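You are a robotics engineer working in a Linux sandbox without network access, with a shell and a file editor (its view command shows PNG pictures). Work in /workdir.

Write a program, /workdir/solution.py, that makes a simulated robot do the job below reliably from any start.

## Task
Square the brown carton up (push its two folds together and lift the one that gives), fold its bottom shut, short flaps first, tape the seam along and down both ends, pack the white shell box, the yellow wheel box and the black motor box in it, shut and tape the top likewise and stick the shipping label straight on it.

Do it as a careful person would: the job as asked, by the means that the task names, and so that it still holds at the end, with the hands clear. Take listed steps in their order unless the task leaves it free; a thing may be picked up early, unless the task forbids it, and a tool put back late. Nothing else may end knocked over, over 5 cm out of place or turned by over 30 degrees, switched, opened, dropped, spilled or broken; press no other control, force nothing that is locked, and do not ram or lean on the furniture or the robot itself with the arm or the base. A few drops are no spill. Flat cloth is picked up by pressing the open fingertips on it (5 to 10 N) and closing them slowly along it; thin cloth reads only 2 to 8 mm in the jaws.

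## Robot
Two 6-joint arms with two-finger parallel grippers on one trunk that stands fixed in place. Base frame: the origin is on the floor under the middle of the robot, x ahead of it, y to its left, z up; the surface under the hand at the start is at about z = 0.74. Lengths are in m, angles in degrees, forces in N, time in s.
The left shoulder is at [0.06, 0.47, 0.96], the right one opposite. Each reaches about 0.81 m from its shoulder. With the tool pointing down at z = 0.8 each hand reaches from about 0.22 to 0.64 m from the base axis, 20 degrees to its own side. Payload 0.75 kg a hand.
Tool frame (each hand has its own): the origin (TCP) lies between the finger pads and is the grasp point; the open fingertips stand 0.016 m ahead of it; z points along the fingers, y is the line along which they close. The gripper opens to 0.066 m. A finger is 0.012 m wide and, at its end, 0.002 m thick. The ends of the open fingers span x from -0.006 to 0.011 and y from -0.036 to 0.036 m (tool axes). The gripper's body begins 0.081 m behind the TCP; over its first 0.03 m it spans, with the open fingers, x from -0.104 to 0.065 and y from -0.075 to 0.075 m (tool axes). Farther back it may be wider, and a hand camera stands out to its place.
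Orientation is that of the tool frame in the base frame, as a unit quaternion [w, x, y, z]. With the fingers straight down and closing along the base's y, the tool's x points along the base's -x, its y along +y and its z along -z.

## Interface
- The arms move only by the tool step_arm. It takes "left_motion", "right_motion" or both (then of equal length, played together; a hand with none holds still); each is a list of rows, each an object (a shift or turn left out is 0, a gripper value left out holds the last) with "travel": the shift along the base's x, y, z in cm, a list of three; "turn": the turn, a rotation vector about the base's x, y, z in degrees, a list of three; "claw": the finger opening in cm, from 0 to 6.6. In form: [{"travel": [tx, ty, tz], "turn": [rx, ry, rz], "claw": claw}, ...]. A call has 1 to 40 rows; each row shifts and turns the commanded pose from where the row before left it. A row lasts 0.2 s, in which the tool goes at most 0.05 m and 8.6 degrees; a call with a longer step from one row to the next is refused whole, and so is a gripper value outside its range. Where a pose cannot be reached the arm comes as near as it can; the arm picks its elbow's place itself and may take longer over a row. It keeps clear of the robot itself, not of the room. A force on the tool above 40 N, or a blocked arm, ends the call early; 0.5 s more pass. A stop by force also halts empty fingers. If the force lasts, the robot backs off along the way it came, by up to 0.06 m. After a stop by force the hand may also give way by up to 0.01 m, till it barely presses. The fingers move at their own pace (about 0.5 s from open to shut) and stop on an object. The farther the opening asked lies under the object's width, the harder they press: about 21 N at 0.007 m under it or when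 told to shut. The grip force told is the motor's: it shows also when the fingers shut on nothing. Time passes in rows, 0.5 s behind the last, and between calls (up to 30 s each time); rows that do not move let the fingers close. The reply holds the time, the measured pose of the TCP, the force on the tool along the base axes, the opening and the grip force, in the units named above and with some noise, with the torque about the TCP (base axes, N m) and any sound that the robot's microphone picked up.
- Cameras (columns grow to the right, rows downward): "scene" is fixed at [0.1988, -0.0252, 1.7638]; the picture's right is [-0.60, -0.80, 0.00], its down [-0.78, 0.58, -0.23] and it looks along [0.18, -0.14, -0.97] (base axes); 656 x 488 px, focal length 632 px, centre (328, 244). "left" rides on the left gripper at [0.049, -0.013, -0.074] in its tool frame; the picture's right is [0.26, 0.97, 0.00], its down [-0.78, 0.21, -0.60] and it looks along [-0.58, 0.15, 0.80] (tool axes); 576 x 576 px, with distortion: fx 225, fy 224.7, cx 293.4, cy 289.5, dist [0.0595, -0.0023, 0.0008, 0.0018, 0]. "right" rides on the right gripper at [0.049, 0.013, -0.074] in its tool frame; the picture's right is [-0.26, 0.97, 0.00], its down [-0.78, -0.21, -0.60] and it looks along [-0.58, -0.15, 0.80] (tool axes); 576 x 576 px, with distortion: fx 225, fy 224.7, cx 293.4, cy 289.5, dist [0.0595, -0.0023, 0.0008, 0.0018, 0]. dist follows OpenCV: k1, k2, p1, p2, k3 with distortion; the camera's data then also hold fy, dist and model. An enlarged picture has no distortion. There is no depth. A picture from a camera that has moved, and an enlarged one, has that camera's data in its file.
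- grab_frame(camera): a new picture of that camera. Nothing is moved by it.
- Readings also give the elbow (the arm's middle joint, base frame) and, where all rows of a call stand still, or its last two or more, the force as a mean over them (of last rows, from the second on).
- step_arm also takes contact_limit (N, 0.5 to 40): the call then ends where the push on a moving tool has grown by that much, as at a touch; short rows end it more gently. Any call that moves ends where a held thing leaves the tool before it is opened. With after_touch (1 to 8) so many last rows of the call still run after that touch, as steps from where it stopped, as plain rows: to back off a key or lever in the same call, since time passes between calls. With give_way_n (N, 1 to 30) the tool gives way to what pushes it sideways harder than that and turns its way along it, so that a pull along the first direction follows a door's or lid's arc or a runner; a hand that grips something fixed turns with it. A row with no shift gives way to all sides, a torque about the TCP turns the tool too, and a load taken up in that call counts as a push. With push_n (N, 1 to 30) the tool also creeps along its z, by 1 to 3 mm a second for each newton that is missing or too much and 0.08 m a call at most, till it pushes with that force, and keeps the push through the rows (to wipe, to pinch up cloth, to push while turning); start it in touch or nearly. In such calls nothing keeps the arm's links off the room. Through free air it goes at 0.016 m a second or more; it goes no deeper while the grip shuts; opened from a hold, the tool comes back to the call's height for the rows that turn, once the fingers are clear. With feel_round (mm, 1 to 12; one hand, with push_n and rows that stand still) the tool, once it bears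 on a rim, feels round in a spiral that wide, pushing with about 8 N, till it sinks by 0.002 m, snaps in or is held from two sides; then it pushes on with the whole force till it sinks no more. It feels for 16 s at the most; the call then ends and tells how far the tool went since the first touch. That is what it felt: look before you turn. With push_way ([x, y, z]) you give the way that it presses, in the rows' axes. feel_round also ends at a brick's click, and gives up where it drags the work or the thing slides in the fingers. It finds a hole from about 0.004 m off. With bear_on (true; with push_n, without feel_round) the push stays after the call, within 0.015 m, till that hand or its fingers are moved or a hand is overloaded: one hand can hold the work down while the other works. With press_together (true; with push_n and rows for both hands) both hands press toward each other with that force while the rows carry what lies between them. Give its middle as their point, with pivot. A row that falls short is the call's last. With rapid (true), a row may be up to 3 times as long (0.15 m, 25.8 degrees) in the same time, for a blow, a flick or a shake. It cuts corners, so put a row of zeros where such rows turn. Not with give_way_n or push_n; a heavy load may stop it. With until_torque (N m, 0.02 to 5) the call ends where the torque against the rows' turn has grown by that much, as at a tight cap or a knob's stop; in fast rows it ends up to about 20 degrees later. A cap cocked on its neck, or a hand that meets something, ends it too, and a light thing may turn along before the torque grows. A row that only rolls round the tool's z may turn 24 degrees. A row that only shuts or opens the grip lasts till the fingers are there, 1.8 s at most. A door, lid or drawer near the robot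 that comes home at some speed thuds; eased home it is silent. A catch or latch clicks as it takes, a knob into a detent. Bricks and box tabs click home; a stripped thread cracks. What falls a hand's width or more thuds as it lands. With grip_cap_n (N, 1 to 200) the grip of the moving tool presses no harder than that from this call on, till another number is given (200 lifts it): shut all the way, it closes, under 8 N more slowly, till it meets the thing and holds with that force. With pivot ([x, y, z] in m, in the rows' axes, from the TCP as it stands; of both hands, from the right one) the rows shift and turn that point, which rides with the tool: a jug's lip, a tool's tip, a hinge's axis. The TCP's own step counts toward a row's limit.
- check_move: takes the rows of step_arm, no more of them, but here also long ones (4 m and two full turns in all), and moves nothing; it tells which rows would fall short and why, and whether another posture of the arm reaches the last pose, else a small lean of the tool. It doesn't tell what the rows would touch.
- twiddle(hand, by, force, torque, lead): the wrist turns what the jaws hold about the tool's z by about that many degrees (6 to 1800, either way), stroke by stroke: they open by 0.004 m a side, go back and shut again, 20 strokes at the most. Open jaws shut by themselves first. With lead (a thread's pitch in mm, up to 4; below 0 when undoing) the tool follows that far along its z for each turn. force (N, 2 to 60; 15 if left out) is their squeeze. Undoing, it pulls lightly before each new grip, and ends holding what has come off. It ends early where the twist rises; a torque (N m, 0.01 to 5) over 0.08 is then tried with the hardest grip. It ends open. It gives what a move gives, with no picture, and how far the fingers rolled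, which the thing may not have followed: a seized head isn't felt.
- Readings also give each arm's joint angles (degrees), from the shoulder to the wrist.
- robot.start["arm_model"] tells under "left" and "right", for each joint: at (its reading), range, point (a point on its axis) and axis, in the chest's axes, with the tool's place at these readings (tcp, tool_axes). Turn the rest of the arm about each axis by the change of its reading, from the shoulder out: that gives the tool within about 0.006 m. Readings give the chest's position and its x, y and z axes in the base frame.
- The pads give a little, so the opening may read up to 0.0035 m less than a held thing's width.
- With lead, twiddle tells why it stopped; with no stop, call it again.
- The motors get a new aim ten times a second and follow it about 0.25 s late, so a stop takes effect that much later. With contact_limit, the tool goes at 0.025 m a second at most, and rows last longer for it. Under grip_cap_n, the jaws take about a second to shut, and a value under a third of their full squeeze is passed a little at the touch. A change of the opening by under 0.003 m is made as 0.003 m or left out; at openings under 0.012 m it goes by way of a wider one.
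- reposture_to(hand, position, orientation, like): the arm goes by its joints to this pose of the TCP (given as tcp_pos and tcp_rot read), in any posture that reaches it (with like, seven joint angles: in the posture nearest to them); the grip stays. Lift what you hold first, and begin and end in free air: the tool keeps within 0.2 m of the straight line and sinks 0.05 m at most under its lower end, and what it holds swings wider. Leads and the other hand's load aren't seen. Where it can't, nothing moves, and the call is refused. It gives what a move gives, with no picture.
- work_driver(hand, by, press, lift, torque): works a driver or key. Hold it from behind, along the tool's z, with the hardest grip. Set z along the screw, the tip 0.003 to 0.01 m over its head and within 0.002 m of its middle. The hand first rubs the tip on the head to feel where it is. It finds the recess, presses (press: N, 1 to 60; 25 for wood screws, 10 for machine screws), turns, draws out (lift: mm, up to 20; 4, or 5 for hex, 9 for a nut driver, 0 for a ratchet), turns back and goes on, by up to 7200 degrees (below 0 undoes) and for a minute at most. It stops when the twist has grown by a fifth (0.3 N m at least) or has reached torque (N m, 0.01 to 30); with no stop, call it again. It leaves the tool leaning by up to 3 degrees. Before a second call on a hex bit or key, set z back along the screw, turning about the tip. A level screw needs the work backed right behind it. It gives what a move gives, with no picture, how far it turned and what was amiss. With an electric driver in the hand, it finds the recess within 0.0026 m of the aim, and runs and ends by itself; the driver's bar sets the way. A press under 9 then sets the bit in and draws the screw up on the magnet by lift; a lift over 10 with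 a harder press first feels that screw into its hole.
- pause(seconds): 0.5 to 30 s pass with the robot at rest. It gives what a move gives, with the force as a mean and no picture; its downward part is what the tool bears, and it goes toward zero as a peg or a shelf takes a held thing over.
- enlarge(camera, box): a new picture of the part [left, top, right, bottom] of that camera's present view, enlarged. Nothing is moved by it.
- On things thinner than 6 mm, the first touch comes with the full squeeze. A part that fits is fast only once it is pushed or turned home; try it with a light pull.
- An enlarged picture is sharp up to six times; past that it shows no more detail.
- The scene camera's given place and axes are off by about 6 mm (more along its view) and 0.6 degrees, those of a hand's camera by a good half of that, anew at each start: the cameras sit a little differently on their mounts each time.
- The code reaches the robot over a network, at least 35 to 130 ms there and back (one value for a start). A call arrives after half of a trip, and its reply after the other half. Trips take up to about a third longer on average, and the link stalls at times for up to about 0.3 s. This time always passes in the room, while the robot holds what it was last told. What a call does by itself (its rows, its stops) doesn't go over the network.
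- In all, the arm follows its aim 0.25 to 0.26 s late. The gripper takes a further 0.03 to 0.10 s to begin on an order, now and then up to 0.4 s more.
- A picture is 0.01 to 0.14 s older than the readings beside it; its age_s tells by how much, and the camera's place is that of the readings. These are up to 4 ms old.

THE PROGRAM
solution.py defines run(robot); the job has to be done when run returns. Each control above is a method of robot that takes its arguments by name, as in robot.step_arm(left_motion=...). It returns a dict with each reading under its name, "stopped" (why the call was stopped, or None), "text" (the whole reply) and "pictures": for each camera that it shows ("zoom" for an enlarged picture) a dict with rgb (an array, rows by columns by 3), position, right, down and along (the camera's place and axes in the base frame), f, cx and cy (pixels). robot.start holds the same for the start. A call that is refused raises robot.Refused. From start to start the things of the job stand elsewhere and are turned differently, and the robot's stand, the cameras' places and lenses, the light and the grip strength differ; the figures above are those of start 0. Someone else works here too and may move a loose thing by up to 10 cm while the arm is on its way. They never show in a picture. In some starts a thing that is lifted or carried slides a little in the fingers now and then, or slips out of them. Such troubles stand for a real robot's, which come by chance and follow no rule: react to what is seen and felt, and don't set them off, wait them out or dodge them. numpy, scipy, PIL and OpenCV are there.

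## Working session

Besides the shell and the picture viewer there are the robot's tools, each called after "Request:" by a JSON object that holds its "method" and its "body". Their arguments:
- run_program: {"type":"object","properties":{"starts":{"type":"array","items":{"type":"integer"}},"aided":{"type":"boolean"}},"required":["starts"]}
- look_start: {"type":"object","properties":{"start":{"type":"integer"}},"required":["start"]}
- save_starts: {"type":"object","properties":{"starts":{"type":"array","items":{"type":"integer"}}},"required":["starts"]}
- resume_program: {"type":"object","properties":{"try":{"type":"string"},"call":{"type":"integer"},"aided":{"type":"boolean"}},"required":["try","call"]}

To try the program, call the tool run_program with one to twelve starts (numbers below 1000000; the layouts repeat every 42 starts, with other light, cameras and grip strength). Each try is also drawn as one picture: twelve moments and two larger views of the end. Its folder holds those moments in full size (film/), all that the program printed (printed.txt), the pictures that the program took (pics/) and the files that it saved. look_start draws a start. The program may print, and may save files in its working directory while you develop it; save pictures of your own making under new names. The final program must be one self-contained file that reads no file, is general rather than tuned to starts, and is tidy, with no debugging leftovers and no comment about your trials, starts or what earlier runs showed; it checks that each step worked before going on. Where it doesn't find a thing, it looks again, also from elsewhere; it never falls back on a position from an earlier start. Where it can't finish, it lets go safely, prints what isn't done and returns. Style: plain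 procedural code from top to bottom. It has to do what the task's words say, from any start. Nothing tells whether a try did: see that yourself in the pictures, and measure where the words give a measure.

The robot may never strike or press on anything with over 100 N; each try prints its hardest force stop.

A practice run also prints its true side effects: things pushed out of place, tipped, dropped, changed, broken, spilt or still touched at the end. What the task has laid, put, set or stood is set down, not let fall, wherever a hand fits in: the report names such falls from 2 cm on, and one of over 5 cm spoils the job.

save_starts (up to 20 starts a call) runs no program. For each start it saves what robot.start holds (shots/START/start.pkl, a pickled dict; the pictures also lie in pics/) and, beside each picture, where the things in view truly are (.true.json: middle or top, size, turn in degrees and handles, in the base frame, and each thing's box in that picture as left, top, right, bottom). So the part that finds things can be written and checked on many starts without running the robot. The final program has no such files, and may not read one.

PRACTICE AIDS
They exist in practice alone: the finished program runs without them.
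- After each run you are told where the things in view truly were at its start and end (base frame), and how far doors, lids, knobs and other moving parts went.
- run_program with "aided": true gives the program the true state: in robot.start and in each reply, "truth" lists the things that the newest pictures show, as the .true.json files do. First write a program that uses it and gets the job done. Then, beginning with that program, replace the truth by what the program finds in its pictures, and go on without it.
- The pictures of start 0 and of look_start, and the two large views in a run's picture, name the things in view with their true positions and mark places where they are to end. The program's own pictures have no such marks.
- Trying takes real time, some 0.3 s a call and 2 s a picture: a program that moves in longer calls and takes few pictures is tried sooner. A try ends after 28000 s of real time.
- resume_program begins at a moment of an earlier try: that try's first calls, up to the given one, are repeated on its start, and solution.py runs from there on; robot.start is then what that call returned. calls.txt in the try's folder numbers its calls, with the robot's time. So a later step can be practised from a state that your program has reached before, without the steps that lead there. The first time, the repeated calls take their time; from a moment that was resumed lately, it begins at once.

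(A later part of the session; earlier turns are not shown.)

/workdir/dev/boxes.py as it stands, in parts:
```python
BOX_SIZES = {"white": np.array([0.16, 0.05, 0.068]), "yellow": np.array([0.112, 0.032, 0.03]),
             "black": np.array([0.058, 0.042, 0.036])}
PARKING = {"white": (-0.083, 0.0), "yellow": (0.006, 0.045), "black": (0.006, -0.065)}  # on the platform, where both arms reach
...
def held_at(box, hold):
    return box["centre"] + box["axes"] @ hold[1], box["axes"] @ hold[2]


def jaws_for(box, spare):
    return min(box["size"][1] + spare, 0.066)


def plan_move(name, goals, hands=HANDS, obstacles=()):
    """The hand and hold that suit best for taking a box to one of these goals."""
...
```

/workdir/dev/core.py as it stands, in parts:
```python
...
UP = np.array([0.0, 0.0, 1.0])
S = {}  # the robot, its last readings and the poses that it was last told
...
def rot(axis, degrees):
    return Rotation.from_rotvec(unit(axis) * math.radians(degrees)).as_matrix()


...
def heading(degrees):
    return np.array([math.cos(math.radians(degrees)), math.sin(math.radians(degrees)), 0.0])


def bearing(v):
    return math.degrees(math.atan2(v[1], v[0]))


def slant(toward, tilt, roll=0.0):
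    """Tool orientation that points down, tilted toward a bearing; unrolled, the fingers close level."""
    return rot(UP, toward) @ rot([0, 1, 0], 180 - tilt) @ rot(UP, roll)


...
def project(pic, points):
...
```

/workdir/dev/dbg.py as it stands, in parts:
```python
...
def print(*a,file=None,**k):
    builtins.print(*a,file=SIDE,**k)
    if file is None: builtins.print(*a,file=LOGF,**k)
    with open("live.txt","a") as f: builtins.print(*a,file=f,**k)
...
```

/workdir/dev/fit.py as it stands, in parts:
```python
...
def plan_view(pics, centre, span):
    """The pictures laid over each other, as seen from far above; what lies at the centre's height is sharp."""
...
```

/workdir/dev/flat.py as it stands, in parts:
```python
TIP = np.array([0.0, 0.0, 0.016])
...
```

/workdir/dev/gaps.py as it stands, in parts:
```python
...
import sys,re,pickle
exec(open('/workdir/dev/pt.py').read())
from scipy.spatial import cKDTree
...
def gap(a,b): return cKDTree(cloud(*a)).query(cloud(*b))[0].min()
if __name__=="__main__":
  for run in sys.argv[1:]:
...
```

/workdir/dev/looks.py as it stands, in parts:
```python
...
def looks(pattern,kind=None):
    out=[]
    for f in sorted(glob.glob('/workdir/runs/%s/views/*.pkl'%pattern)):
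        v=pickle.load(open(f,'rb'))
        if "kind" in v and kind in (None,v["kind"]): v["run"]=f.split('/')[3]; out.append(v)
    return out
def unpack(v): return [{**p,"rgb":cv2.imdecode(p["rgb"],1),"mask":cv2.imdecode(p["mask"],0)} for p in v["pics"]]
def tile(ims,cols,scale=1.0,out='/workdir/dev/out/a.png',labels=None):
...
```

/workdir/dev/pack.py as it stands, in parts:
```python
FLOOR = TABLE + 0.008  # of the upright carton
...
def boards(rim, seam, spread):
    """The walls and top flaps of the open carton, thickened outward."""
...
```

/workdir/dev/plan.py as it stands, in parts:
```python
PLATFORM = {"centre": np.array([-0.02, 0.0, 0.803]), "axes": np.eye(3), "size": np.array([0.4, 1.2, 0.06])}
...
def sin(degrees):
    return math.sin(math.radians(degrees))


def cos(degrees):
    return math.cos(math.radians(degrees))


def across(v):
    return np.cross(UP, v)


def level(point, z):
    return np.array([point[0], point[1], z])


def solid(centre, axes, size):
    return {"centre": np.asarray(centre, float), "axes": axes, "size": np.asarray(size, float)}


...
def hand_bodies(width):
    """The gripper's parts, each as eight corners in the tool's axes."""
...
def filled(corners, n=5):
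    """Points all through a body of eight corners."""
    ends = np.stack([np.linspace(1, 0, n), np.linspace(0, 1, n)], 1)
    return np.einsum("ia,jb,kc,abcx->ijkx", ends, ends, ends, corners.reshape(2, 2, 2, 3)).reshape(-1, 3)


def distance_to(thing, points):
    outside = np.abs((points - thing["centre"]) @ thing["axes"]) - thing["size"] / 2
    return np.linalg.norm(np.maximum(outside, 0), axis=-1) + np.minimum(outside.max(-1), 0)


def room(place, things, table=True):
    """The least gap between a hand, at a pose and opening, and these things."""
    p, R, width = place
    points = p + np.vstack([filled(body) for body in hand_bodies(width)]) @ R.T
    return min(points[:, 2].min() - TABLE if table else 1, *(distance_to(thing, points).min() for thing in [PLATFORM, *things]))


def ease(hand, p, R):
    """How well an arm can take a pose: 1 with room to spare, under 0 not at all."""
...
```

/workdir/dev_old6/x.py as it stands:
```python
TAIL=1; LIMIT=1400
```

```bash
cd /workdir; cat dev/pt.py /tmp/e.py; cat dev/spy.py | head -130; ls runs | tail -30
```

```text
import sys,time,pickle; sys.path.insert(0,'/workdir/dev')
exec("".join(open('/workdir/dev/%s.py'%p).read() for p in "core kin plan close cal look fit boxes flat shapes find tape flip pack label".split()))
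from looks import *
np.set_printoptions(precision=3,suppress=True,linewidth=200)
def draw(pic,shape,x,up=2,colour=(0,255,0)):
    im=cv2.resize(pic["rgb"],None,fx=up,fy=up,interpolation=cv2.INTER_CUBIC)
    px=traced(shape,np.array(x,float),np.ones(len(x))*1e-3,pic)[0]+0.5
    for u,v in px: cv2.circle(im,(int(round((u*up-0.5)*16)),int(round((v*up-0.5)*16))),12,colour,-1,cv2.LINE_AA,4)
    return im
def numbers(c): return np.r_[c["middle"]-c["axes"][2,1]*0.075*sin(c["shear"])*UP,bearing(c["axes"][:,0]),c["shear"],np.nan_to_num(c["flaps"])]

def ints(v,k=1): return "["+" ".join("-" if np.isnan(a) else "%d"%round(a*k) for a in v)+"]"
import re
def sub(f,a,b):
    s=open('dev/'+f).read(); assert s.count(a)==1,(f,a,s.count(a)); open('dev/'+f,'w').write(s.replace(a,b))
def block(f,start,end,new):
    s=open('dev/'+f).read(); i=s.index(start); j=s.index(end,i) if end else len(s); open('dev/'+f,'w').write(s[:i]+new+s[j:])

TRUE_NAMES={"white":"white shell box","yellow":"yellow wheel box","black":"black motor box","feeder":"shipping label","gun":"red tape gun","label":"shipping label"}
SHIFT=np.zeros(3)
def listed(name): return any(t["name"]==name for t in S.get("truth",[]))
_note=note
def note(reply):
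    _note(reply)
    if "truth" in reply: S["truth"]=reply["truth"]
    if "truth" in reply and "pictures" in reply and reply["pictures"]:
        for t in reply["truth"]: S.setdefault("seen",{})[t["name"]]={**t,"call":getattr(S["robot"],"n",0)}
    return reply
def fresh(name,calls=8):
    t=S.get("seen",{}).get(name)
    return t if t and t.get("call",0)>=S["robot"].n-calls else None
def true_carton(lying):
    d={n[13:]:fresh(n) for n in S.get("seen",{}) if n.startswith("brown carton") and "inside" not in n and fresh(n) and "centre" in fresh(n)}
    th=[180-d[k]["now"] if k=="back wall" else d[k]["now"] for k in d if k.endswith(" wall") and "now" in d[k]]
    if len(d)<4 or not th: return None
    th=np.mean(th)
    slope=np.array([cos(th),sin(th),0]); N={"left":np.cross(slope,UP),"front":np.array([0,1.,0])}; N["right"]=-N["left"]; N["back"]=-N["front"]
    O={"left":np.array([0.11,0,0]),"right":np.array([-0.11,0,0]),"front":0.075*slope,"back":-0.075*slope}
    src=[];dst=[]
    for k,t in d.items():
        side=k.split()[0] if k else "front"; o=O[side]+0.0018*N[side]
        if k.endswith("flap"):
            z=UP if "bottom" in k else -UP; o=o+0.0505*z+0.038*(z*cos(t["now"])-N[side]*sin(t["now"]))
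        src.append(o); dst.append(t["centre"])
    src=np.array(src,float); dst=np.array(dst); R=Rotation.align_vectors(dst-dst.mean(0),src-src.mean(0))[0].as_matrix(); m=dst.mean(0)-R@src.mean(0)
    if not lying: sz=np.sign(R[2,2]); sx=np.sign(R[:,0]@heading(SEAM)); sy=sx*sz
    else: sy=np.sign(R[2,1]); sz=-np.sign(R[0,2]); sx=sy*sz
    A=R*[sx,sy,sz]; end="bottom" if sz>0 else "top"; far="top" if sz>0 else "bottom"
    order=(["left","right"][::int(sx)])+(["front","back"][::int(sy)])
    flaps=np.array([d[n+" "+end+" flap"]["now"] if n+" "+end+" flap" in d else np.nan for n in order])
    fars=[d[n+" "+far+" flap"]["now"] for n in order if n+" "+far+" flap" in d]
    X=unit(level(A[:,0],0)); B=np.column_stack([X,across(X),UP]) if not lying else np.column_stack([X,UP,-across(X)])
    return dict(middle=m,axes=B,shear=th if sx*sy>0 else 180-th,flaps=flaps,far=fars,tilt=np.linalg.norm(rotvec(A@B.T)))
def ints(v,k=1): return "["+" ".join("-" if np.isnan(a) else "%d"%round(a*k) for a in v)+"]"
QUAL=[]
_accept=accept
def accept(name,x,quality):
    t=fresh(TRUE_NAMES[name],30 if S["step"]=="bearings" else 4); out="no truth"
    if t:
        c=np.array(t["handles"][0] if name=="gun" else t["centre"]); yaw=t["yaw"]+90*(name in("feeder","label"))
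        out="err %s %.1f"%(ints(x[:3]-c,1e3),(x[3]-yaw+90)%180-90)+(" TILT %.0f"%t["tilt"] if t["tilt"]>3 else "")
    old=S["things"].get(name)
    print("   %s %s %.0f q%.2f %s"%(name,ints(x[:3],1e3),x[3],quality,out),"moved "+ints(x[:3]-old["centre"],1e3) if old else "")
    return _accept(name,x,quality)
_find=find
def find(name,pics):
    log_look("thing",pics,S["things"][name],fresh(TRUE_NAMES[name]),name=name); return _find(name,pics)
_search=search
def search(name,pics=None):
    if pics is None: print("SEARCH",name)
    elif name=="feeder": log_look("survey",pics,None,dict(S.get("seen",{})))
    return _search(name,pics)
_fit_carton=fit_carton
def fit_carton(guess,pics):
    r=_fit_carton(guess,pics); QUAL.append(r[1]); return r
_find_carton=find_carton
def find_carton(guesses,pics,*a):
    QUAL.clear(); ok=_find_carton(guesses,pics,*a); c=S.get("carton",guesses[0]); t=true_carton(c["lying"])
    if len(pics)<12: log_look("carton",pics,list(guesses),t,found=ok)
    out="   %s %s %.1f th%.0f %s q%s"%(("lie" if c["lying"] else "std") if ok else "NOT FOUND",ints(c["middle"],1e3),bearing(c["axes"][:,0]),c["shear"],ints(c["flaps"]),ints(QUAL,100))
    if t: out+=" err %s %.1f %.0f %s"%(ints(c["middle"]-t["middle"],1e3),bearing(c["axes"][:,0])-bearing(t["axes"][:,0]),c["shear"]-t["shear"],ints(c["flaps"]-t["flaps"]))+(" TILT %.0f"%t["tilt"] if t["tilt"]>3 else ""); S["true_carton"]=t
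    print(out); return ok
_tape_contrast=tape_contrast
def tape_contrast(pics):
    r=_tape_contrast(pics); log_look("tape",pics,None,None); print("   tape",ints(r,100)); return r
_roll=roll
def roll(rim,seam,*stages,**k):
    S["frame"]=rim,seam; r=_roll(rim,seam,*stages,**k)
    gl("%.0f,%.0f" % (1000 * stages[-1][0], 1000 * stages[-1][1]) + ",%.0f" % max(np.abs(stages[-1][3:5] or [0]))); return r
_press_wall=press_wall
def press_wall(rim,seam,end,height,pitch):
    r=_press_wall(rim,seam,end,height,pitch); print("   wall",end,pitch,ints([height,r,pried()*10],1e3)); return r
def watch(name,tag=None,limit=1500):
    f=globals()[name]
    def g(*a,**k):
        if S["last"]["t"]>globals().get("LIMIT",1500) and name in("shut","square_up","move_box"): raise SystemError("out of time")
        S["step"]=tag or S.get("step"); r=f(*a,**k); mark(name+(" %s"%r if isinstance(r,(bool,np.bool_)) else "")); return r
    globals()[name]=g
for n in "get_bearings clear_table square stand seal turn_over pack stick_label".split(): watch(n,n.replace("get_",""))
for n in "place_flat square_up stand_up crease_short_flaps catch_short_flaps shut fetch_gun tape_far_end tape_top lay_tape put_gun_back lay_over take_label lay_label".split(): watch(n)
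_refit=refit
def refit(*a):
    r=_refit(*a); S["quality"]=r[1]; return r
_sight=sight
LASTPIC=[None]
def sight(camera):
    LASTPIC[0]=_sight(camera); return LASTPIC[0]
_see_gun=see_gun
def see_gun():
    before=S["gun"]; r=_see_gun(); log_look("held",LASTPIC[:],before,fresh("red tape gun",1),pose=pose("right"),seen=S["gun"])
    if "frame" in S and fresh("red tape gun",1): print("     seen",ints(roller_place(*S["frame"]),1e3),"true",ints(truth_roller(False)[0],1e3),file=SIDE)
    if not r: print("   GUN NOT SEEN q%.2f"%S["quality"])
    return r
def truth_roller(zoom=True):
    rim,X=S["frame"]
    if zoom: zoom_at("scene",rim+roller_place(rim,X)[0]*X,0.36)
    p,R=pose("right"); t=fresh("red tape gun",1); tc=true_carton(False) or S.get("true_carton")
    if not t or not tc: return np.full(3,np.nan),S["carton"],np.full(3,np.nan)
    c=np.array(t["centre"]); hh=np.array(t["handles"][0]); d=unit(c-hh); w=unit(np.cross(d,-R[:,1])); u=rot(w,-10.7)@d
    return (hh+np.column_stack([u,np.cross(w,u),w])@ROLLER-tc["middle"]-0.0505*UP)@tc["axes"],tc,w@tc["axes"]
def gl(tag):
    if not globals().get("ZOOM"):
        rim,X=S["frame"]; print("%-11s"%tag,S["robot"].n,"est",ints(roller_place(rim,X),1e3),"o%.1f"%(1e3*opening("right")),"M",ints([np.dot(S["last"]["right_torque"],across(X))],100)," ".join(S["heard"]-{"heard"}),file=SIDE); return
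    rim,X=S["frame"]; r,tc,w=truth_roller(); L=np.column_stack([X,across(X),UP]); G=S["gun"][1]
    print("%-11s"%tag,S["robot"].n,"est",ints(roller_place(rim,X),1e3),"true",ints(r,1e3),"o%.1f"%(1e3*opening("right")),"M",ints([np.dot(S["last"]["right_torque"],L[:,1])],100),"c",ints((tc["middle"]+0.0505*UP-rim)@tc["axes"],1e3)," ".join(S["heard"]-{"heard"}),file=None if globals().get("GL") else SIDE)
def peek(tag,cams=("scene",),lying=False):
    """dev: a picture for the truth, and one line of state"""
    for c in cams: LASTPIC[0]=_raw_view(c)
    S["seen"]={n:t for n,t in S.get("seen",{}).items() if t.get("call",0)>S["robot"].n-len(cams)}
    t=true_carton(lying); out="%-8s %d "%(tag,S["robot"].n)+" ".join("%s e%s F%s o%.0f g%.0f"%(h[0],ints(miss(h),1e3),ints(force(h)),opening(h)*1e3,S["last"][h+"_gripper_force"]) for h in HANDS)
    if t: out+=" | %s %.1f th%.0f %s"%(ints(t["middle"],1e3),bearing(t["axes"][:,0]),t["shear"],ints(t["flaps"]))+(" TILT %.0f"%t["tilt"] if t["tilt"]>2 else "")
    print(out)
def peek2(tag,cams=("scene","right")):
    """as peek, in the carton's axes"""
    for c in cams: _raw_view(c)
    S["seen"]={n:t for n,t in S.get("seen",{}).items() if t.get("call",0)>S["robot"].n-len(cams)}; A=S["carton"]["axes"]
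    t=true_carton(False) if cams else None; out="%-7s"%tag+" ".join("%s e%s F%s g%.0f"%(h[0],ints(miss(h)@A,1e3),ints(force(h)@A),S["last"][h+"_gripper_force"]) for h in HANDS)
    if t: out+=" | %s %.1f th%.0f %s"%(ints((t["middle"]-S["carton"]["middle"])@A,1e3),bearing(t["axes"][:,0])-bearing(A[:,0]),t["shear"],ints(t["flaps"]))+(" TILT %.0f"%t["tilt"] if t["tilt"]>2 else "")
    print(out)
128_start14
128_start2
128_start21
128_start26
128_start3
128_start38
128_start4
128_start7
128_start9
129_start11
129_start13
129_start14
129_start15
129_start17
129_start18
129_start19
129_start5
129_start6
129_start7
129_start8
130_start11
130_start13
130_start14
130_start15
130_start17
130_start18
130_start19
130_start5
130_start6
130_start8
```

```bash
cd /workdir; sed -n 1,194p dev/dbg.py | cut -c1-200 | head -120; cat runs/129_*14*/log.txt 2>/dev/null | grep -n -i -A14 "MARK.*pack" | cut -c1-220 | head -60
```

```text
np.set_printoptions(precision=3, suppress=True, linewidth=200)
CAM_IN_TOOL = {"left": (np.array([0.049, -0.013, -0.074]), np.array([[0.26, 0.97, 0], [-0.78, 0.21, -0.6], [-0.58, 0.15, 0.8]])),
               "right": (np.array([0.049, 0.013, -0.074]), np.array([[-0.26, 0.97, 0], [-0.78, -0.21, -0.6], [-0.58, -0.15, 0.8]]))}


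def dbg_cam(camera):
    if camera == "scene":
        if "scene_cam" not in S:
            pics = S["robot"].start.get("pictures", {})
            S["scene_cam"] = pics["scene"] if "scene" in pics else picture("scene")
        return S["scene_cam"], (656, 488)
    p, R = pose(camera)
    c, A = CAM_IN_TOOL[camera]
    return dict(position=p + R @ c, right=R @ A[0], down=R @ A[1], along=R @ A[2], f=225., cx=293., cy=289., dist=[.0595, -.0023, 0, 0, 0]), (576, 576)


def zoom_at(camera, point, size):
    pic, (w, h) = dbg_cam(camera)
    c = project(pic, point)
    half = size / 2 * pic["f"] / np.dot(np.asarray(point) - pic["position"], pic["along"])
    hx, hy = min(half * w / h, w / 2), min(half, h / 2)
    c = np.clip(c, [hx, hy], [w - hx, h - hy])
    box = [int(c[0] - hx), int(c[1] - hy), int(c[0] + hx), int(c[1] + hy)]
    return note(S["robot"].enlarge(camera=camera, box=box))["pictures"]["zoom"]


SHIFT=np.array([-0.005,0,0])
def T(name):
    for t in S.get("truth", []):
        if t["name"] == name:
            t=dict(t)
            for k in ("centre","handles","pivot"):
                if k in t: t[k]=np.array(t[k])+SHIFT
            S.setdefault("seen", {})[name] = t
            return t
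    return S.get("seen", {}).get(name)


def show(tag="", hands=HANDS):
    out = "%-14s t=%.1f" % (tag, S["last"]["t"])
    for h in hands:
        p, R = pose(h)
        a, A = S["aim"][h]
        out += " | %s p=%s e=%s r=%s F=%s o=%.4f" % (h[0], p, np.round((p - a) * 1000).astype(int), np.round(rotvec(R @ A.T), 1), np.round(force(h), 1), opening(h))
    print(out, S["last"]["stopped"] or "")


def carton_state(tag=""):
    out = []
    for t in S.get("truth", []):
        n = t["name"]
        if n == "brown carton":
            out.insert(0, "c=%s yaw=%s tilt=%s" % (t["centre"], t["yaw"], t["tilt"]))
        elif n.startswith("brown carton") and "now" in t:
            w = n.split()[2:]
            out.append("%s=%.1f" % ("".join(x[0] for x in w[:2]) if w[1] != "wall" else w[0][0] + "W", t["now"]))
    print("   ", tag, " ".join(out[:1] + sorted(out[1:])))


def sd(x): return math.sin(math.radians(x))
def cd(x): return math.cos(math.radians(x))
def P(name): return np.array(T("brown carton " + name)["centre"])
def A_(name):
    t = T("brown carton " + name)
    return t["now"] if t else None


import pickle, glob, copy, os, sys
LOG = []


class Counted:
    def __init__(self, robot):
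        self._r = robot
        self.start = robot.start
        self.Refused = robot.Refused
        self.n = 0

    def snap(self):
        if "last" in S and "aim" in S:
            keep = {k: v for k, v in S.items() if k not in ("robot", "last", "truth", "scene_cam", "seen")}
            LOG.append((self.n, S["last"]["t"], np.r_[S["last"]["left_tcp_pos"], S["last"]["right_tcp_pos"]], pickle.dumps(keep)))

    def __getattr__(self, name):
        f = getattr(self._r, name)
        def call(**kw):
            self.snap()
            r = f(**kw)
            self.n += 1
            text = r.get("text", "") if isinstance(r, dict) else str(r)
            open("texts.txt", "a").write("--- %d %s\n%s\n" % (self.n, name, text))
            if name not in ("grab_frame", "enlarge", "check_move"):
                odd = [l for l in text.splitlines() if not l.startswith(("t:", "left_", "right_", "chest", "truth", "stops so", "left joints", "right joints","heard: rip"))]
                if odd:
                    print("  !! call", self.n, " / ".join(odd)[:220])
            return r
        return call


def mark(name):
    print("## MARK", name, "call", S["robot"].n, "t=%.1f" % S["last"]["t"])
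import resource


_run, _begin = run, begin
def body(): _run(S["robot"])
def run(robot):
    global begin
    r = Counted(robot)
    _begin(r); begin = lambda robot: None
    t = robot.start["t"]
    if t > 0.5:
        here = np.r_[robot.start["left_tcp_pos"], robot.start["right_tcp_pos"]]
        best = None
        for f in glob.glob("/workdir/runs/*/aims.pkl"):
            for n, tt, pp, keep in pickle.load(open(f, "rb")):
                d = abs(tt - t) + 100 * np.linalg.norm(pp - here)
                if best is None or d < best[0] - 1e-9 or (d < best[0] + 1e-9 and f == best[3]):
                    best = (d, n, keep, f)
64:## MARK pack call 437 t=753.6
65-## MARK crease_short_flaps True call 444 t=765.5
66-   std [367 -145 791] -43.9 th91 [57 55 -6 -8] q[38 28] err [-2 -3 -2] -0.4 -0 [0 1 -1 0]
67-## MARK catch_short_flaps True call 463 t=786.8
68-   std [369 -148 789] -42.9 th91 [86 96 57 13] q[36 28] err [-2 -3 -3] -0.4 0 [-1 -8 0 0]
69-   std [372 -147 788] -41.7 th91 [91 89 17 91] q[38] err [-2 -3 -3] -0.4 0 [1 -1 -1 1]
70-   std [372 -146 789] -41.7 th91 [91 90 92 91] q[45 35] err [-2 -2 -3] -0.6 0 [1 0 4 1]
71-## MARK shut True call 502 t=838.7
72-   gun [359 -532 764] 8 q0.62 err [-4 -2 -5] 0.1 moved [0 0 0]
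73-## MARK fetch_gun True call 518 t=873.4
74-   wall 1 50 [-40 41 0]
75-   wall 1 50 [-10 14 0]
76-## MARK tape_far_end call 533 t=889.0
77-## MARK tape_top call 561 t=916.1
78-   wall -1 -72 [-2 10 0]
```

```bash
cd /workdir; for s in 14 5 6 8; do awk '/MARK turn_over/{f=1} /MARK pack/{f=0} f' runs/129_start$s/log.txt | cut -c1-150; echo; done | head -90
```

```text
## MARK turn_over call 354 t=601.2
   std [368 -146 788] -44.4 th91 [-1 1 -46 -48] q[42] err [-3 -2 -4] -0.3 -0 [-1 1 -1 0]
   black [3 -66 847] 90 q0.42 err [-2 -1 -4] -0.9 moved [-1 0 -1]
   black [431 -161 762] 135 q0.47 err [-3 -4 -3] -1.5 moved [2 4 -9]
   std [368 -146 789] -44.6 th91 [-1 1 -46 -48] q[42] err [-2 -3 -4] -0.6 0 [-1 1 -1 0]
   yellow [6 47 848] -90 q0.60 err [-2 -1 0] -0.4 moved [-1 0 -2]
   yellow [362 -87 759] -48 q0.46 err [-2 -3 -3] -0.3 moved [1 6 -7]
   std [368 -146 789] -44.5 th91 [-1 1 -46 -48] q[41] err [-3 -3 -4] -0.5 0 [-1 1 -1 0]
   white [-86 -2 867] -90 q0.67 err [-2 0 0] -0.3 moved [-1 1 -1]
   white [349 -162 779] -45 q0.67 err [-2 -3 -3] -0.3 moved [-3 0 -6]
   std [368 -146 789] -44.4 th91 [-1 1 -46 -48] q[40] err [-2 -2 -4] -0.4 -0 [-1 1 -1 0]
   std [369 -146 792] -44.6 th91 [0 0 -6 -8] q[34 23] err [-2 -3 -1] -0.5 -0 [0 0 -2 -1]

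## MARK turn_over call 337 t=594.3
   std [365 -150 792] -43.9 th89 [0 0 -48 -51] q[41] err [2 -4 -1] -0.2 -0 [0 -1 1 -1]
   black [7 -66 848] -90 q0.47 err [2 -4 -3] -1.0 moved [0 0 1]
   black [425 -168 766] -44 q0.44 err [3 -4 1] -0.4 moved [-2 -1 -5]
   std [365 -150 792] -44.0 th89 [0 0 -48 -50] q[42] err [2 -4 0] -0.2 -0 [0 -1 1 -1]
   yellow [8 43 850] -91 q0.49 err [2 -4 2] -0.7 moved [0 -1 4]
   yellow [357 -95 765] -46 q0.41 err [3 -5 3] -0.1 moved [0 1 -1]
   std [366 -150 793] -44.0 th89 [0 0 -48 -50] q[41] err [3 -4 0] -0.2 -0 [0 -1 1 -1]
   white [-82 -3 869] -90 q0.59 err [3 -4 2] 0.1 moved [0 -1 4]
   white [348 -171 785] -44 q0.58 err [5 -6 4] -0.2 moved [-2 -5 0]
   std [365 -150 792] -43.9 th88 [0 0 -48 -51] q[41] err [2 -5 0] -0.2 -0 [0 -1 1 -1]
   std [364 -150 794] -43.4 th89 [0 0 -8 -7] q[38 24] err [2 -5 1] -0.2 -0 [0 -1 0 -1]

## MARK turn_over call 344 t=577.8
   std [361 -153 793] -43.0 th90 [1 -1 -45 -49] q[44] err [0 -2 1] -0.3 -0 [1 -1 0 0]
   black [7 -65 844] -90 q0.45 err [0 2 -7] -0.3 moved [1 2 -6]
   black [424 -170 765] -43 q0.42 err [1 -2 0] -1.2 moved [1 0 -5]
   std [361 -153 794] -43.0 th90 [1 -1 -45 -49] q[44] err [0 -2 1] -0.4 -0 [1 -1 0 0]
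   yellow [9 47 846] -90 q0.52 err [1 2 -2] -0.2 moved [0 0 -4]
   yellow [353 -96 763] -47 q0.42 err [2 -1 1] -0.3 moved [0 3 -4]
   std [361 -153 794] -43.0 th90 [1 -1 -46 -49] q[43] err [0 -2 1] -0.4 -0 [1 -1 -1 0]
   white [-82 0 864] -90 q0.61 err [1 3 -3] -0.3 moved [0 1 -5]
   white [346 -173 783] -43 q0.62 err [2 -2 1] -0.3 moved [1 -4 -2]
   std [361 -153 794] -43.0 th90 [1 -1 -45 -49] q[44] err [0 -2 1] -0.4 -0 [1 -1 0 0]
   std [356 -159 796] -43.2 th90 [0 -1 -13 -3] q[39 24] err [0 -2 3] -0.4 -0 [0 -1 -1 -1]

## MARK turn_over call 346 t=594.2
   std [371 -150 794] -44.0 th92 [2 -1 -47 -49] q[42] err [-3 2 1] 0.6 0 [2 -1 1 0]
   black [5 -67 849] -90 q0.44 err [-4 1 -2] -0.4 moved [-1 4 -1]
   black [435 -166 768] -43 q0.49 err [-3 5 3] -0.3 moved [2 2 -3]
   std [371 -149 794] -44.0 th92 [2 -1 -47 -49] q[42] err [-3 2 1] 0.4 0 [2 -1 0 0]
   yellow [5 47 850] -91 q0.55 err [-5 0 2] 0.1 moved [-1 1 0]
   yellow [368 -94 765] -47 q0.46 err [-3 4 3] 0.1 moved [4 1 -2]
   std [371 -150 794] -43.9 th92 [2 -1 -48 -49] q[41] err [-3 2 1] 0.4 -0 [2 -1 0 0]
   white [-85 0 868] -91 q0.65 err [-5 0 1] 0.5 moved [-1 2 1]
   white [354 -168 784] -44 q0.63 err [-4 4 2] 0.8 moved [-1 -2 -2]
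   std [371 -149 794] -43.9 th92 [2 -1 -47 -49] q[41] err [-2 2 1] 0.5 -0 [2 -1 0 0]
   std [367 -154 796] -44.1 th92 [2 -1 -11 -2] q[37 25] err [-3 2 3] 0.4 0 [2 -1 0 -1]
```

```bash
cd /workdir; cat > /tmp/pk.py <<'E'
exec(open('/workdir/dev/pt.py').read())
def berths2(name, rim, seam, spec):
    along, aside, turn, lean = spec
    size = BOX_SIZES[name]
    way = rot(UP, turn) @ seam
    centre = level(rim + along * seam + aside * across(seam), FLOOR + (size[2] * cos(lean) + size[1] * abs(sin(lean))) / 2)
    return [solid(centre, rot(way, lean) @ rot(UP, bearing(way) + half), size) for half in (0, 180)]
def parking(name):
    size = BOX_SIZES[name]
    centre = [*PARKING[name], PLATFORM["centre"][2] + (PLATFORM["size"][2] + size[2]) / 2]
    return [solid(centre, rot(UP, yaw), size) for yaw in (90, -90)]
def trial(specs,rim,yaw,spread=45,spare=0.012):
    seam=heading(yaw); S["things"]={n:parking(n)[0] for n in BOX_SIZES}
    out=""
    for name,spec in specs.items():
        obs=boards(rim,seam,spread)
        plan=plan_move(name,berths2(name,rim,seam,spec),["right"],obs)
        if plan is None: out+=" | %s NONE"%name; continue
        hand,hold,goal=plan; p,R=held_at(goal,hold)
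        rooms=[round(1e3*room((p,R,jaws_for(S["things"][name],spare)),[t],False)) for t in obs+[S["things"][n] for n in specs if n!=name]]
        z=hold[2][:,2]
        out+=" | %s cost%.2f tilt%.0f lean%.0f al%.0f e%.1f %s"%(name,hold[0],math.degrees(math.asin(z[0])),math.degrees(math.asin(z[1])),1e3*(hold[1]+hold[2]@TIP)[0],ease("right",p,R),rooms)
        size=goal["size"]; lean=spec[3]; way=rot(UP,spec[2])@seam
        c=goal["centre"]+np.sign(lean)*across(way)*(size[2]/2*abs(sin(lean))+size[1]/2*(1-cos(lean)))
        S["things"][name]=solid(level(c,FLOOR+size[2]/2),rot(UP,bearing(way)),size)
    print(out.replace(" | ","\n   "))
if __name__=="__main__":
    rim=np.array([0.368,-0.145,0.842])
    print("old"); trial({"black":(0.057,0.03,0,14),"yellow":(-0.043,0.033,0,14),"white":(0,-0.023,0,-8)},rim,-45)
    for y in ((-0.045,0.028,0,0),(-0.045,0.031,0,6),(-0.045,0.034,0,10)):
      for b in ((0.05,0.025,90,-14),):
        print(y,b); trial({"white":(0,-0.036,0,-14),"yellow":y,"black":b},rim,-45)
E
python3 /tmp/pk.py
```

```text
old

   black cost0.16 tilt-16 lean0 al0 e1.0 [19, 4, 34, 17, 8, 11, 8, 8, 122, 122]
   yellow cost0.38 tilt8 lean0 al38 e1.0 [53, 24, 20, 18, 11, 8, 10, 10, 23, 114]
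   white cost0.08 tilt8 lean0 al0 e1.0 [85, 20, 34, 22, 29, 25, 11, 11, 23, 17]
(-0.045, 0.028, 0, 0) (0.05, 0.025, 90, -14)

   white cost0.08 tilt8 lean0 al0 e1.0 [33, 21, 82, 19, 24, 23, 6, 8, 130, 130]
   yellow NONE
   black cost0.08 tilt8 lean0 al0 e1.0 [25, 5, 61, 56, 32, 10, 16, 17, 10, 148]
(-0.045, 0.031, 0, 6) (0.05, 0.025, 90, -14)

   white cost0.08 tilt8 lean0 al0 e1.0 [33, 21, 82, 19, 24, 23, 6, 8, 130, 130]
   yellow NONE
   black cost0.08 tilt8 lean0 al0 e1.0 [25, 5, 61, 56, 32, 10, 16, 17, 10, 148]
(-0.045, 0.034, 0, 10) (0.05, 0.025, 90, -14)

   white cost0.08 tilt8 lean0 al0 e1.0 [33, 21, 82, 19, 24, 23, 6, 8, 130, 130]
   yellow NONE
   black cost0.08 tilt8 lean0 al0 e1.0 [25, 5, 61, 56, 32, 10, 16, 17, 10, 148]
```

```bash
cd /workdir; cat > /tmp/pk2.py <<'E'
__name__="x"
exec(open('/tmp/pk.py').read())
rim=np.array([0.368,-0.145,0.842]); seam=heading(-45)
obs=boards(rim,seam,45)
def room9(place,things):
    p,R,width=place
    points=p+np.vstack([filled(b,13) for b in hand_bodies(width)])@R.T
    return min(distance_to(t,points).min() for t in things)
for wa in (0,0.022):
  white=solid(level(rim+wa*seam-0.046*across(seam),FLOOR+0.034),rot(UP,-45),BOX_SIZES["white"])
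  for depth,hover,spare in ((0.016,0,0.012),(0.012,0,0.008),(0.012,0.006,0.008)):
    res=[]
    for aside,lean,tilt,al,roll,along in itertools.product(np.arange(0.022,0.04,0.002),(0,5,10,14),(0,8,-8,16,-16,24,-24),(0,0.038,-0.038),(0,180),(-0.047,)):
        g=berths2("yellow",rim,seam,(along,aside,0,lean))[0]
        R=slant(0,tilt,roll); hold=(0,np.array([al,0,0.015-depth])-R@TIP,R)
        p,Q=held_at(g,hold); p=p+hover*UP
        if ease("right",p,Q)<0.3: continue
        pl=(p,Q,0.032+spare)
        r=room(pl,obs+[white],False)
        res.append((r,aside,lean,tilt,al,roll,pl))
    res.sort(key=lambda r:-r[0])
    print(wa,depth,hover,spare)
    for r in res[:3]+[r for r in res if r[4]==0][:2]: print("    %.1f"%(1e3*r[0]),"%.3f"%r[1],r[2:6],"white %.1f boards %.1f"%(1e3*room9(r[6],[white]),1e3*room9(r[6],obs)))
E
python3 /tmp/pk2.py
```

```text
0 0.016 0 0.012
    0.1 0.036 (10, 0, 0.038, 0) white 1.5 boards 0.1
    0.1 0.038 (14, 0, 0.038, 0) white -0.5 boards 6.7
    -0.2 0.038 (14, -16, 0.038, 180) white -0.6 boards -0.0
    -0.2 0.038 (14, -16, 0, 0) white -0.6 boards -0.0
    -0.5 0.038 (14, -8, 0, 0) white -0.6 boards 2.0
0 0.012 0 0.008
    4.0 0.034 (10, 0, 0.038, 0) white 3.4 boards 4.8
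    4.0 0.030 (10, 0, 0.038, 0) white -0.6 boards 7.7
    4.0 0.032 (10, 0, 0.038, 0) white 1.4 boards 6.2
    1.6 0.038 (14, -16, 0, 0) white 1.3 boards 3.4
    1.5 0.034 (10, -8, 0, 0) white 1.4 boards 1.9
0 0.012 0.006 0.008
    8.7 0.034 (10, 0, 0.038, 0) white 6.1 boards 8.7
    7.0 0.038 (14, 0, 0.038, 0) white 4.8 boards 9.8
    6.9 0.036 (14, 0, 0.038, 0) white 3.2 boards 10.1
    2.7 0.038 (14, -16, 0, 0) white 2.7 boards 6.9
    2.2 0.034 (10, -16, 0, 0) white 2.4 boards 2.2
0.022 0.016 0 0.012
    0.1 0.036 (10, 0, 0.038, 0) white 1.5 boards 0.1
    0.1 0.038 (14, 0, 0.038, 0) white -0.5 boards 6.7
    -0.2 0.038 (14, -16, 0.038, 180) white -0.6 boards -0.0
    -0.2 0.038 (14, -16, 0, 0) white -0.6 boards -0.0
    -0.5 0.038 (14, -8, 0, 0) white -0.6 boards 2.0
0.022 0.012 0 0.008
    4.0 0.034 (10, 0, 0.038, 0) white 3.4 boards 4.8
    4.0 0.030 (10, 0, 0.038, 0) white -0.6 boards 7.7
    4.0 0.032 (10, 0, 0.038, 0) white 1.4 boards 6.2
    1.6 0.038 (14, -16, 0, 0) white 1.3 boards 3.4
    1.5 0.034 (10, -8, 0, 0) white 1.4 boards 1.9
0.022 0.012 0.006 0.008
    8.7 0.034 (10, 0, 0.038, 0) white 6.1 boards 8.7
    7.0 0.038 (14, 0, 0.038, 0) white 4.8 boards 9.8
    6.9 0.036 (14, 0, 0.038, 0) white 3.2 boards 10.1
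    2.7 0.038 (14, -16, 0, 0) white 2.7 boards 6.9
    2.2 0.034 (10, -16, 0, 0) white 2.4 boards 2.2
```

```bash
cd /workdir; cp -r dev dev_old7; cat dev/x.py; cat dev/looks.py; grep -n "def log_look" -A14 dev/dbg.py | cut -c1-220; ls runs/130_start5/views; nproc; free -g | head -2
```

```text
TAIL=3; LIMIT=1400
def gun_truth():
    for cam in ("scene","right"):
        _raw_view(cam); t=fresh("red tape gun",1)
        if t: return t
def drop(kind,share,rimz):
    rim,seam=np.array([0.375,-0.15,rimz]),heading(-42); p,R=gun_hold(*S["home"]); S["snug"]=opening("right")
    if kind=="turn": way=swing_way("right",S["aim"]["right"],(gun_turning(p,R),R),16)
    if kind=="far": way=swing_way("right",S["aim"]["right"],rolling(rim,seam,0.17,0.0,20,aside=-0.05),16)
    if kind=="back":
        swing({"right":rolling(rim,seam,-0.1,0.1,0,aside=-0.12)}); way=swing_way("right",S["aim"]["right"],(gun_turning(p,R),rot(UP,180)@R),16)
    k=int(share*15); way=way[:k]+[(*way[k],0.05)]+way[k+1:k+2]
    follow({"right":way}); pause(2); shift("right",0.03*UP)
def body():
    get_bearings(); key=int(abs(S["robot"].start["left_tcp_pos"][0])*1e4+abs(S["things"]["white"]["centre"][1])*1e3)
    case=CASES[min(CASES,key=lambda c:np.linalg.norm(np.array(c)-fresh("white shell box",60)["centre"][:2]))]
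    assert fetch_gun(); drop(*case)
    rest(*HANDS); t=gun_truth(); print(case,"home",ints(S["home"][0],1e3))
    pics=look_over(np.array([0.42,-0.35,TABLE]),0); t=t or fresh("red tape gun",20); log_look("fallen",pics,None,t)
    print({k:t[k] for k in("centre","yaw","tilt","foot_top_z","handles")})
    if t:
        c=np.array(t["centre"]); log_look("close",[look(c,0.25,25,1.08,right=s)[0] for s in(-170,-110)],None,t)
CASES={(0.392,0.086):("turn",0.25,0),(0.386,0.126):("turn",0.55,0),(0.395,0.139):("far",0.2,0.917),(0.375,0.16):("far",0.4,0.841),(0.384,0.059):("far",0.6,0.917),
(0.342,0.071):("far",0.8,0.841),(0.438,-0.007):("far",0.95,0.917),(0.429,0.095):("back",0.25,0.841),(0.466,-0.002):("back",0.5,0.917),(0.414,-0.018):("back",0.75,0.841)}
import pickle,glob,cv2,numpy as np
def looks(pattern,kind=None):
    out=[]
    for f in sorted(glob.glob('/workdir/runs/%s/views/*.pkl'%pattern)):
        v=pickle.load(open(f,'rb'))
        if "kind" in v and kind in (None,v["kind"]): v["run"]=f.split('/')[3]; out.append(v)
    return out
def unpack(v): return [{**p,"rgb":cv2.imdecode(p["rgb"],1),"mask":cv2.imdecode(p["mask"],0)} for p in v["pics"]]
def tile(ims,cols,scale=1.0,out='/workdir/dev/out/a.png',labels=None):
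    h=max(i.shape[0] for i in ims); w=max(i.shape[1] for i in ims); rows=-(-len(ims)//cols)
    S=np.zeros((rows*h,cols*w,3),np.uint8)
    for k,i in enumerate(ims):
        i=np.ascontiguousarray(i[...,::-1])
        if labels: cv2.putText(i,labels[k],(3,16),0,0.6,(0,0,0),3); cv2.putText(i,labels[k],(3,16),0,0.6,(0,255,255),1)
        S[k//cols*h:k//cols*h+i.shape[0],k%cols*w:k%cols*w+i.shape[1]]=i
    cv2.imwrite(out,cv2.resize(S,None,fx=scale,fy=scale,interpolation=cv2.INTER_AREA))
183:def log_look(kind,pics,guess,true,**more):
184-    pics=[{**{k:v for k,v in p.items() if k!="edges"},"rgb":cv2.imencode(".png",p["rgb"])[1],"mask":cv2.imencode(".png",p["mask"])[1]} for p in pics]
185-    os.makedirs("views",exist_ok=True); VIEWS.append(0)
186-    pickle.dump(dict(kind=kind,call=S["robot"].n,step=S.get("step"),pics=pics,guess=guess,true=true,truth=S.get("truth"),things=S.get("things"),carton=S.get("carton"),
187-        poses={h:(*pose(h),opening(h)) for h in HANDS},**more),open("views/%03d.pkl"%len(VIEWS),"wb"))
188-import builtins,io
189-SIDE=io.StringIO()
190-def print(*a,file=None,**k):
191-    builtins.print(*a,file=SIDE,**k)
192-    if file is None: builtins.print(*a,file=LOGF,**k)
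193-    with open("live.txt","a") as f: builtins.print(*a,file=f,**k)
194-LOGF=io.StringIO()
001.pkl
002.pkl
003.pkl
004.pkl
005.pkl
2
               total        used        free      shared  buff/cache   available
Mem:               3           0           3           0           0           3
```

```bash
cd /workdir; cat > /tmp/g1.py <<'E'
exec(open('/workdir/dev/pt.py').read())
V=looks("130_*","fallen"); ims=[];lab=[]
for v in V:
    t=v["true"]
    if not t: continue
    pics=unpack(v); h=np.array(t["handles"][0]); c=np.array(t["centre"])
    pl=plan_view(pics,level(c,0.785),(0.17,0.17)); ims.append(cv2.resize(np.uint8(np.clip(pl["rgb"],0,255)),None,fx=2,fy=2)); lab.append(v["run"][4:]+" t%.0f"%t["tilt"])
tile(ims,5,1.0,labels=lab)
E
python3 /tmp/g1.py
```

```text
(no output)
```

View /workdir/dev/out/a.png

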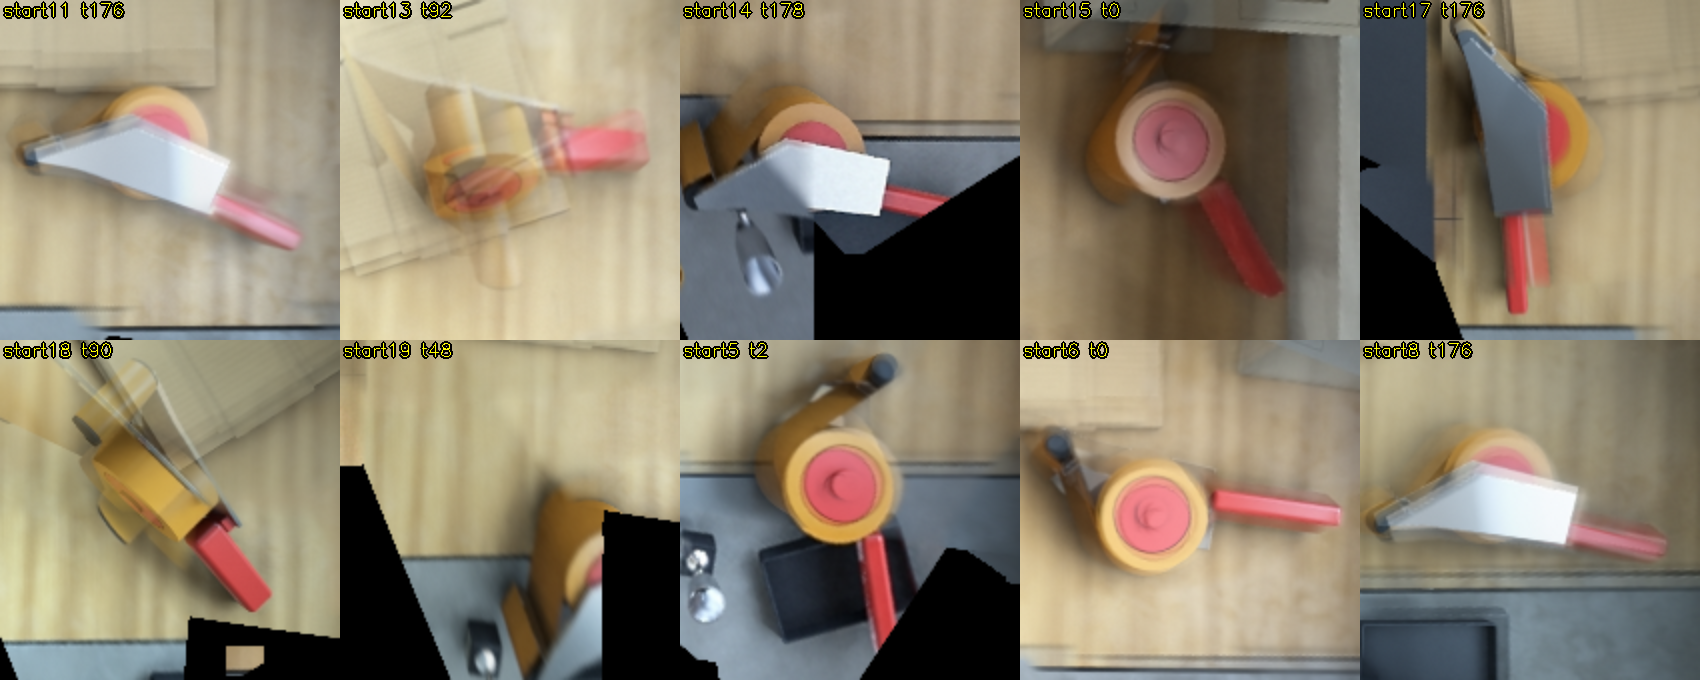

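```bash
cd /workdir; cat > /tmp/g2.py <<'E'
exec(open('/workdir/dev/pt.py').read())
V=looks("130_*","close"); ims=[];lab=[]
for v in V:
    t=v["true"]
    if t["tilt"]<170 or "14" in v["run"]: continue
    pics=unpack(v); h=np.array(t["handles"][0]); c=np.array(t["centre"]); yaw=bearing(c-h)+10.7
    print(v["run"],h,c,yaw,t["foot_top_z"])
    X,Y=np.meshgrid(np.arange(-0.08,0.28,0.0005),np.arange(0.06,-0.1,-0.0005))
    for pic in pics:
        P=level(h,t["foot_top_z"][1]-0.002)+X[...,None]*heading(yaw)+Y[...,None]*heading(yaw+90)
        im=cv2.remap(pic["rgb"],np.float32(project(pic,P)-0.5),None,cv2.INTER_CUBIC)
        for x in np.arange(-0.06,0.28,0.02): cv2.line(im,(int((x+0.08)*2000),0),(int((x+0.08)*2000),320),(0,0,255) if abs(x%0.1)<1e-6 or abs(x%0.1-0.1)<1e-6 else (90,200,90),1)
        for y in np.arange(-0.08,0.06,0.02): cv2.line(im,(0,int((0.06-y)*2000)),(720,int((0.06-y)*2000)),(0,0,255) if abs(y)<1e-6 else (90,200,90),1)
        ims.append(im); lab.append(v["run"][4:])
tile(ims,2,1.0,labels=lab)
E
python3 /tmp/g2.py
```

```text
130_start11 [ 0.589 -0.518  0.761] [ 0.511 -0.464  0.767] 156.004846468766 [0.727, 0.808]
130_start17 [ 0.272 -0.496  0.761] [ 0.283 -0.402  0.767] 94.02553095288246 [0.727, 0.808]
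130_start8 [ 0.655 -0.492  0.761] [ 0.568 -0.454  0.767] 167.10517943011854 [0.727, 0.808]
```

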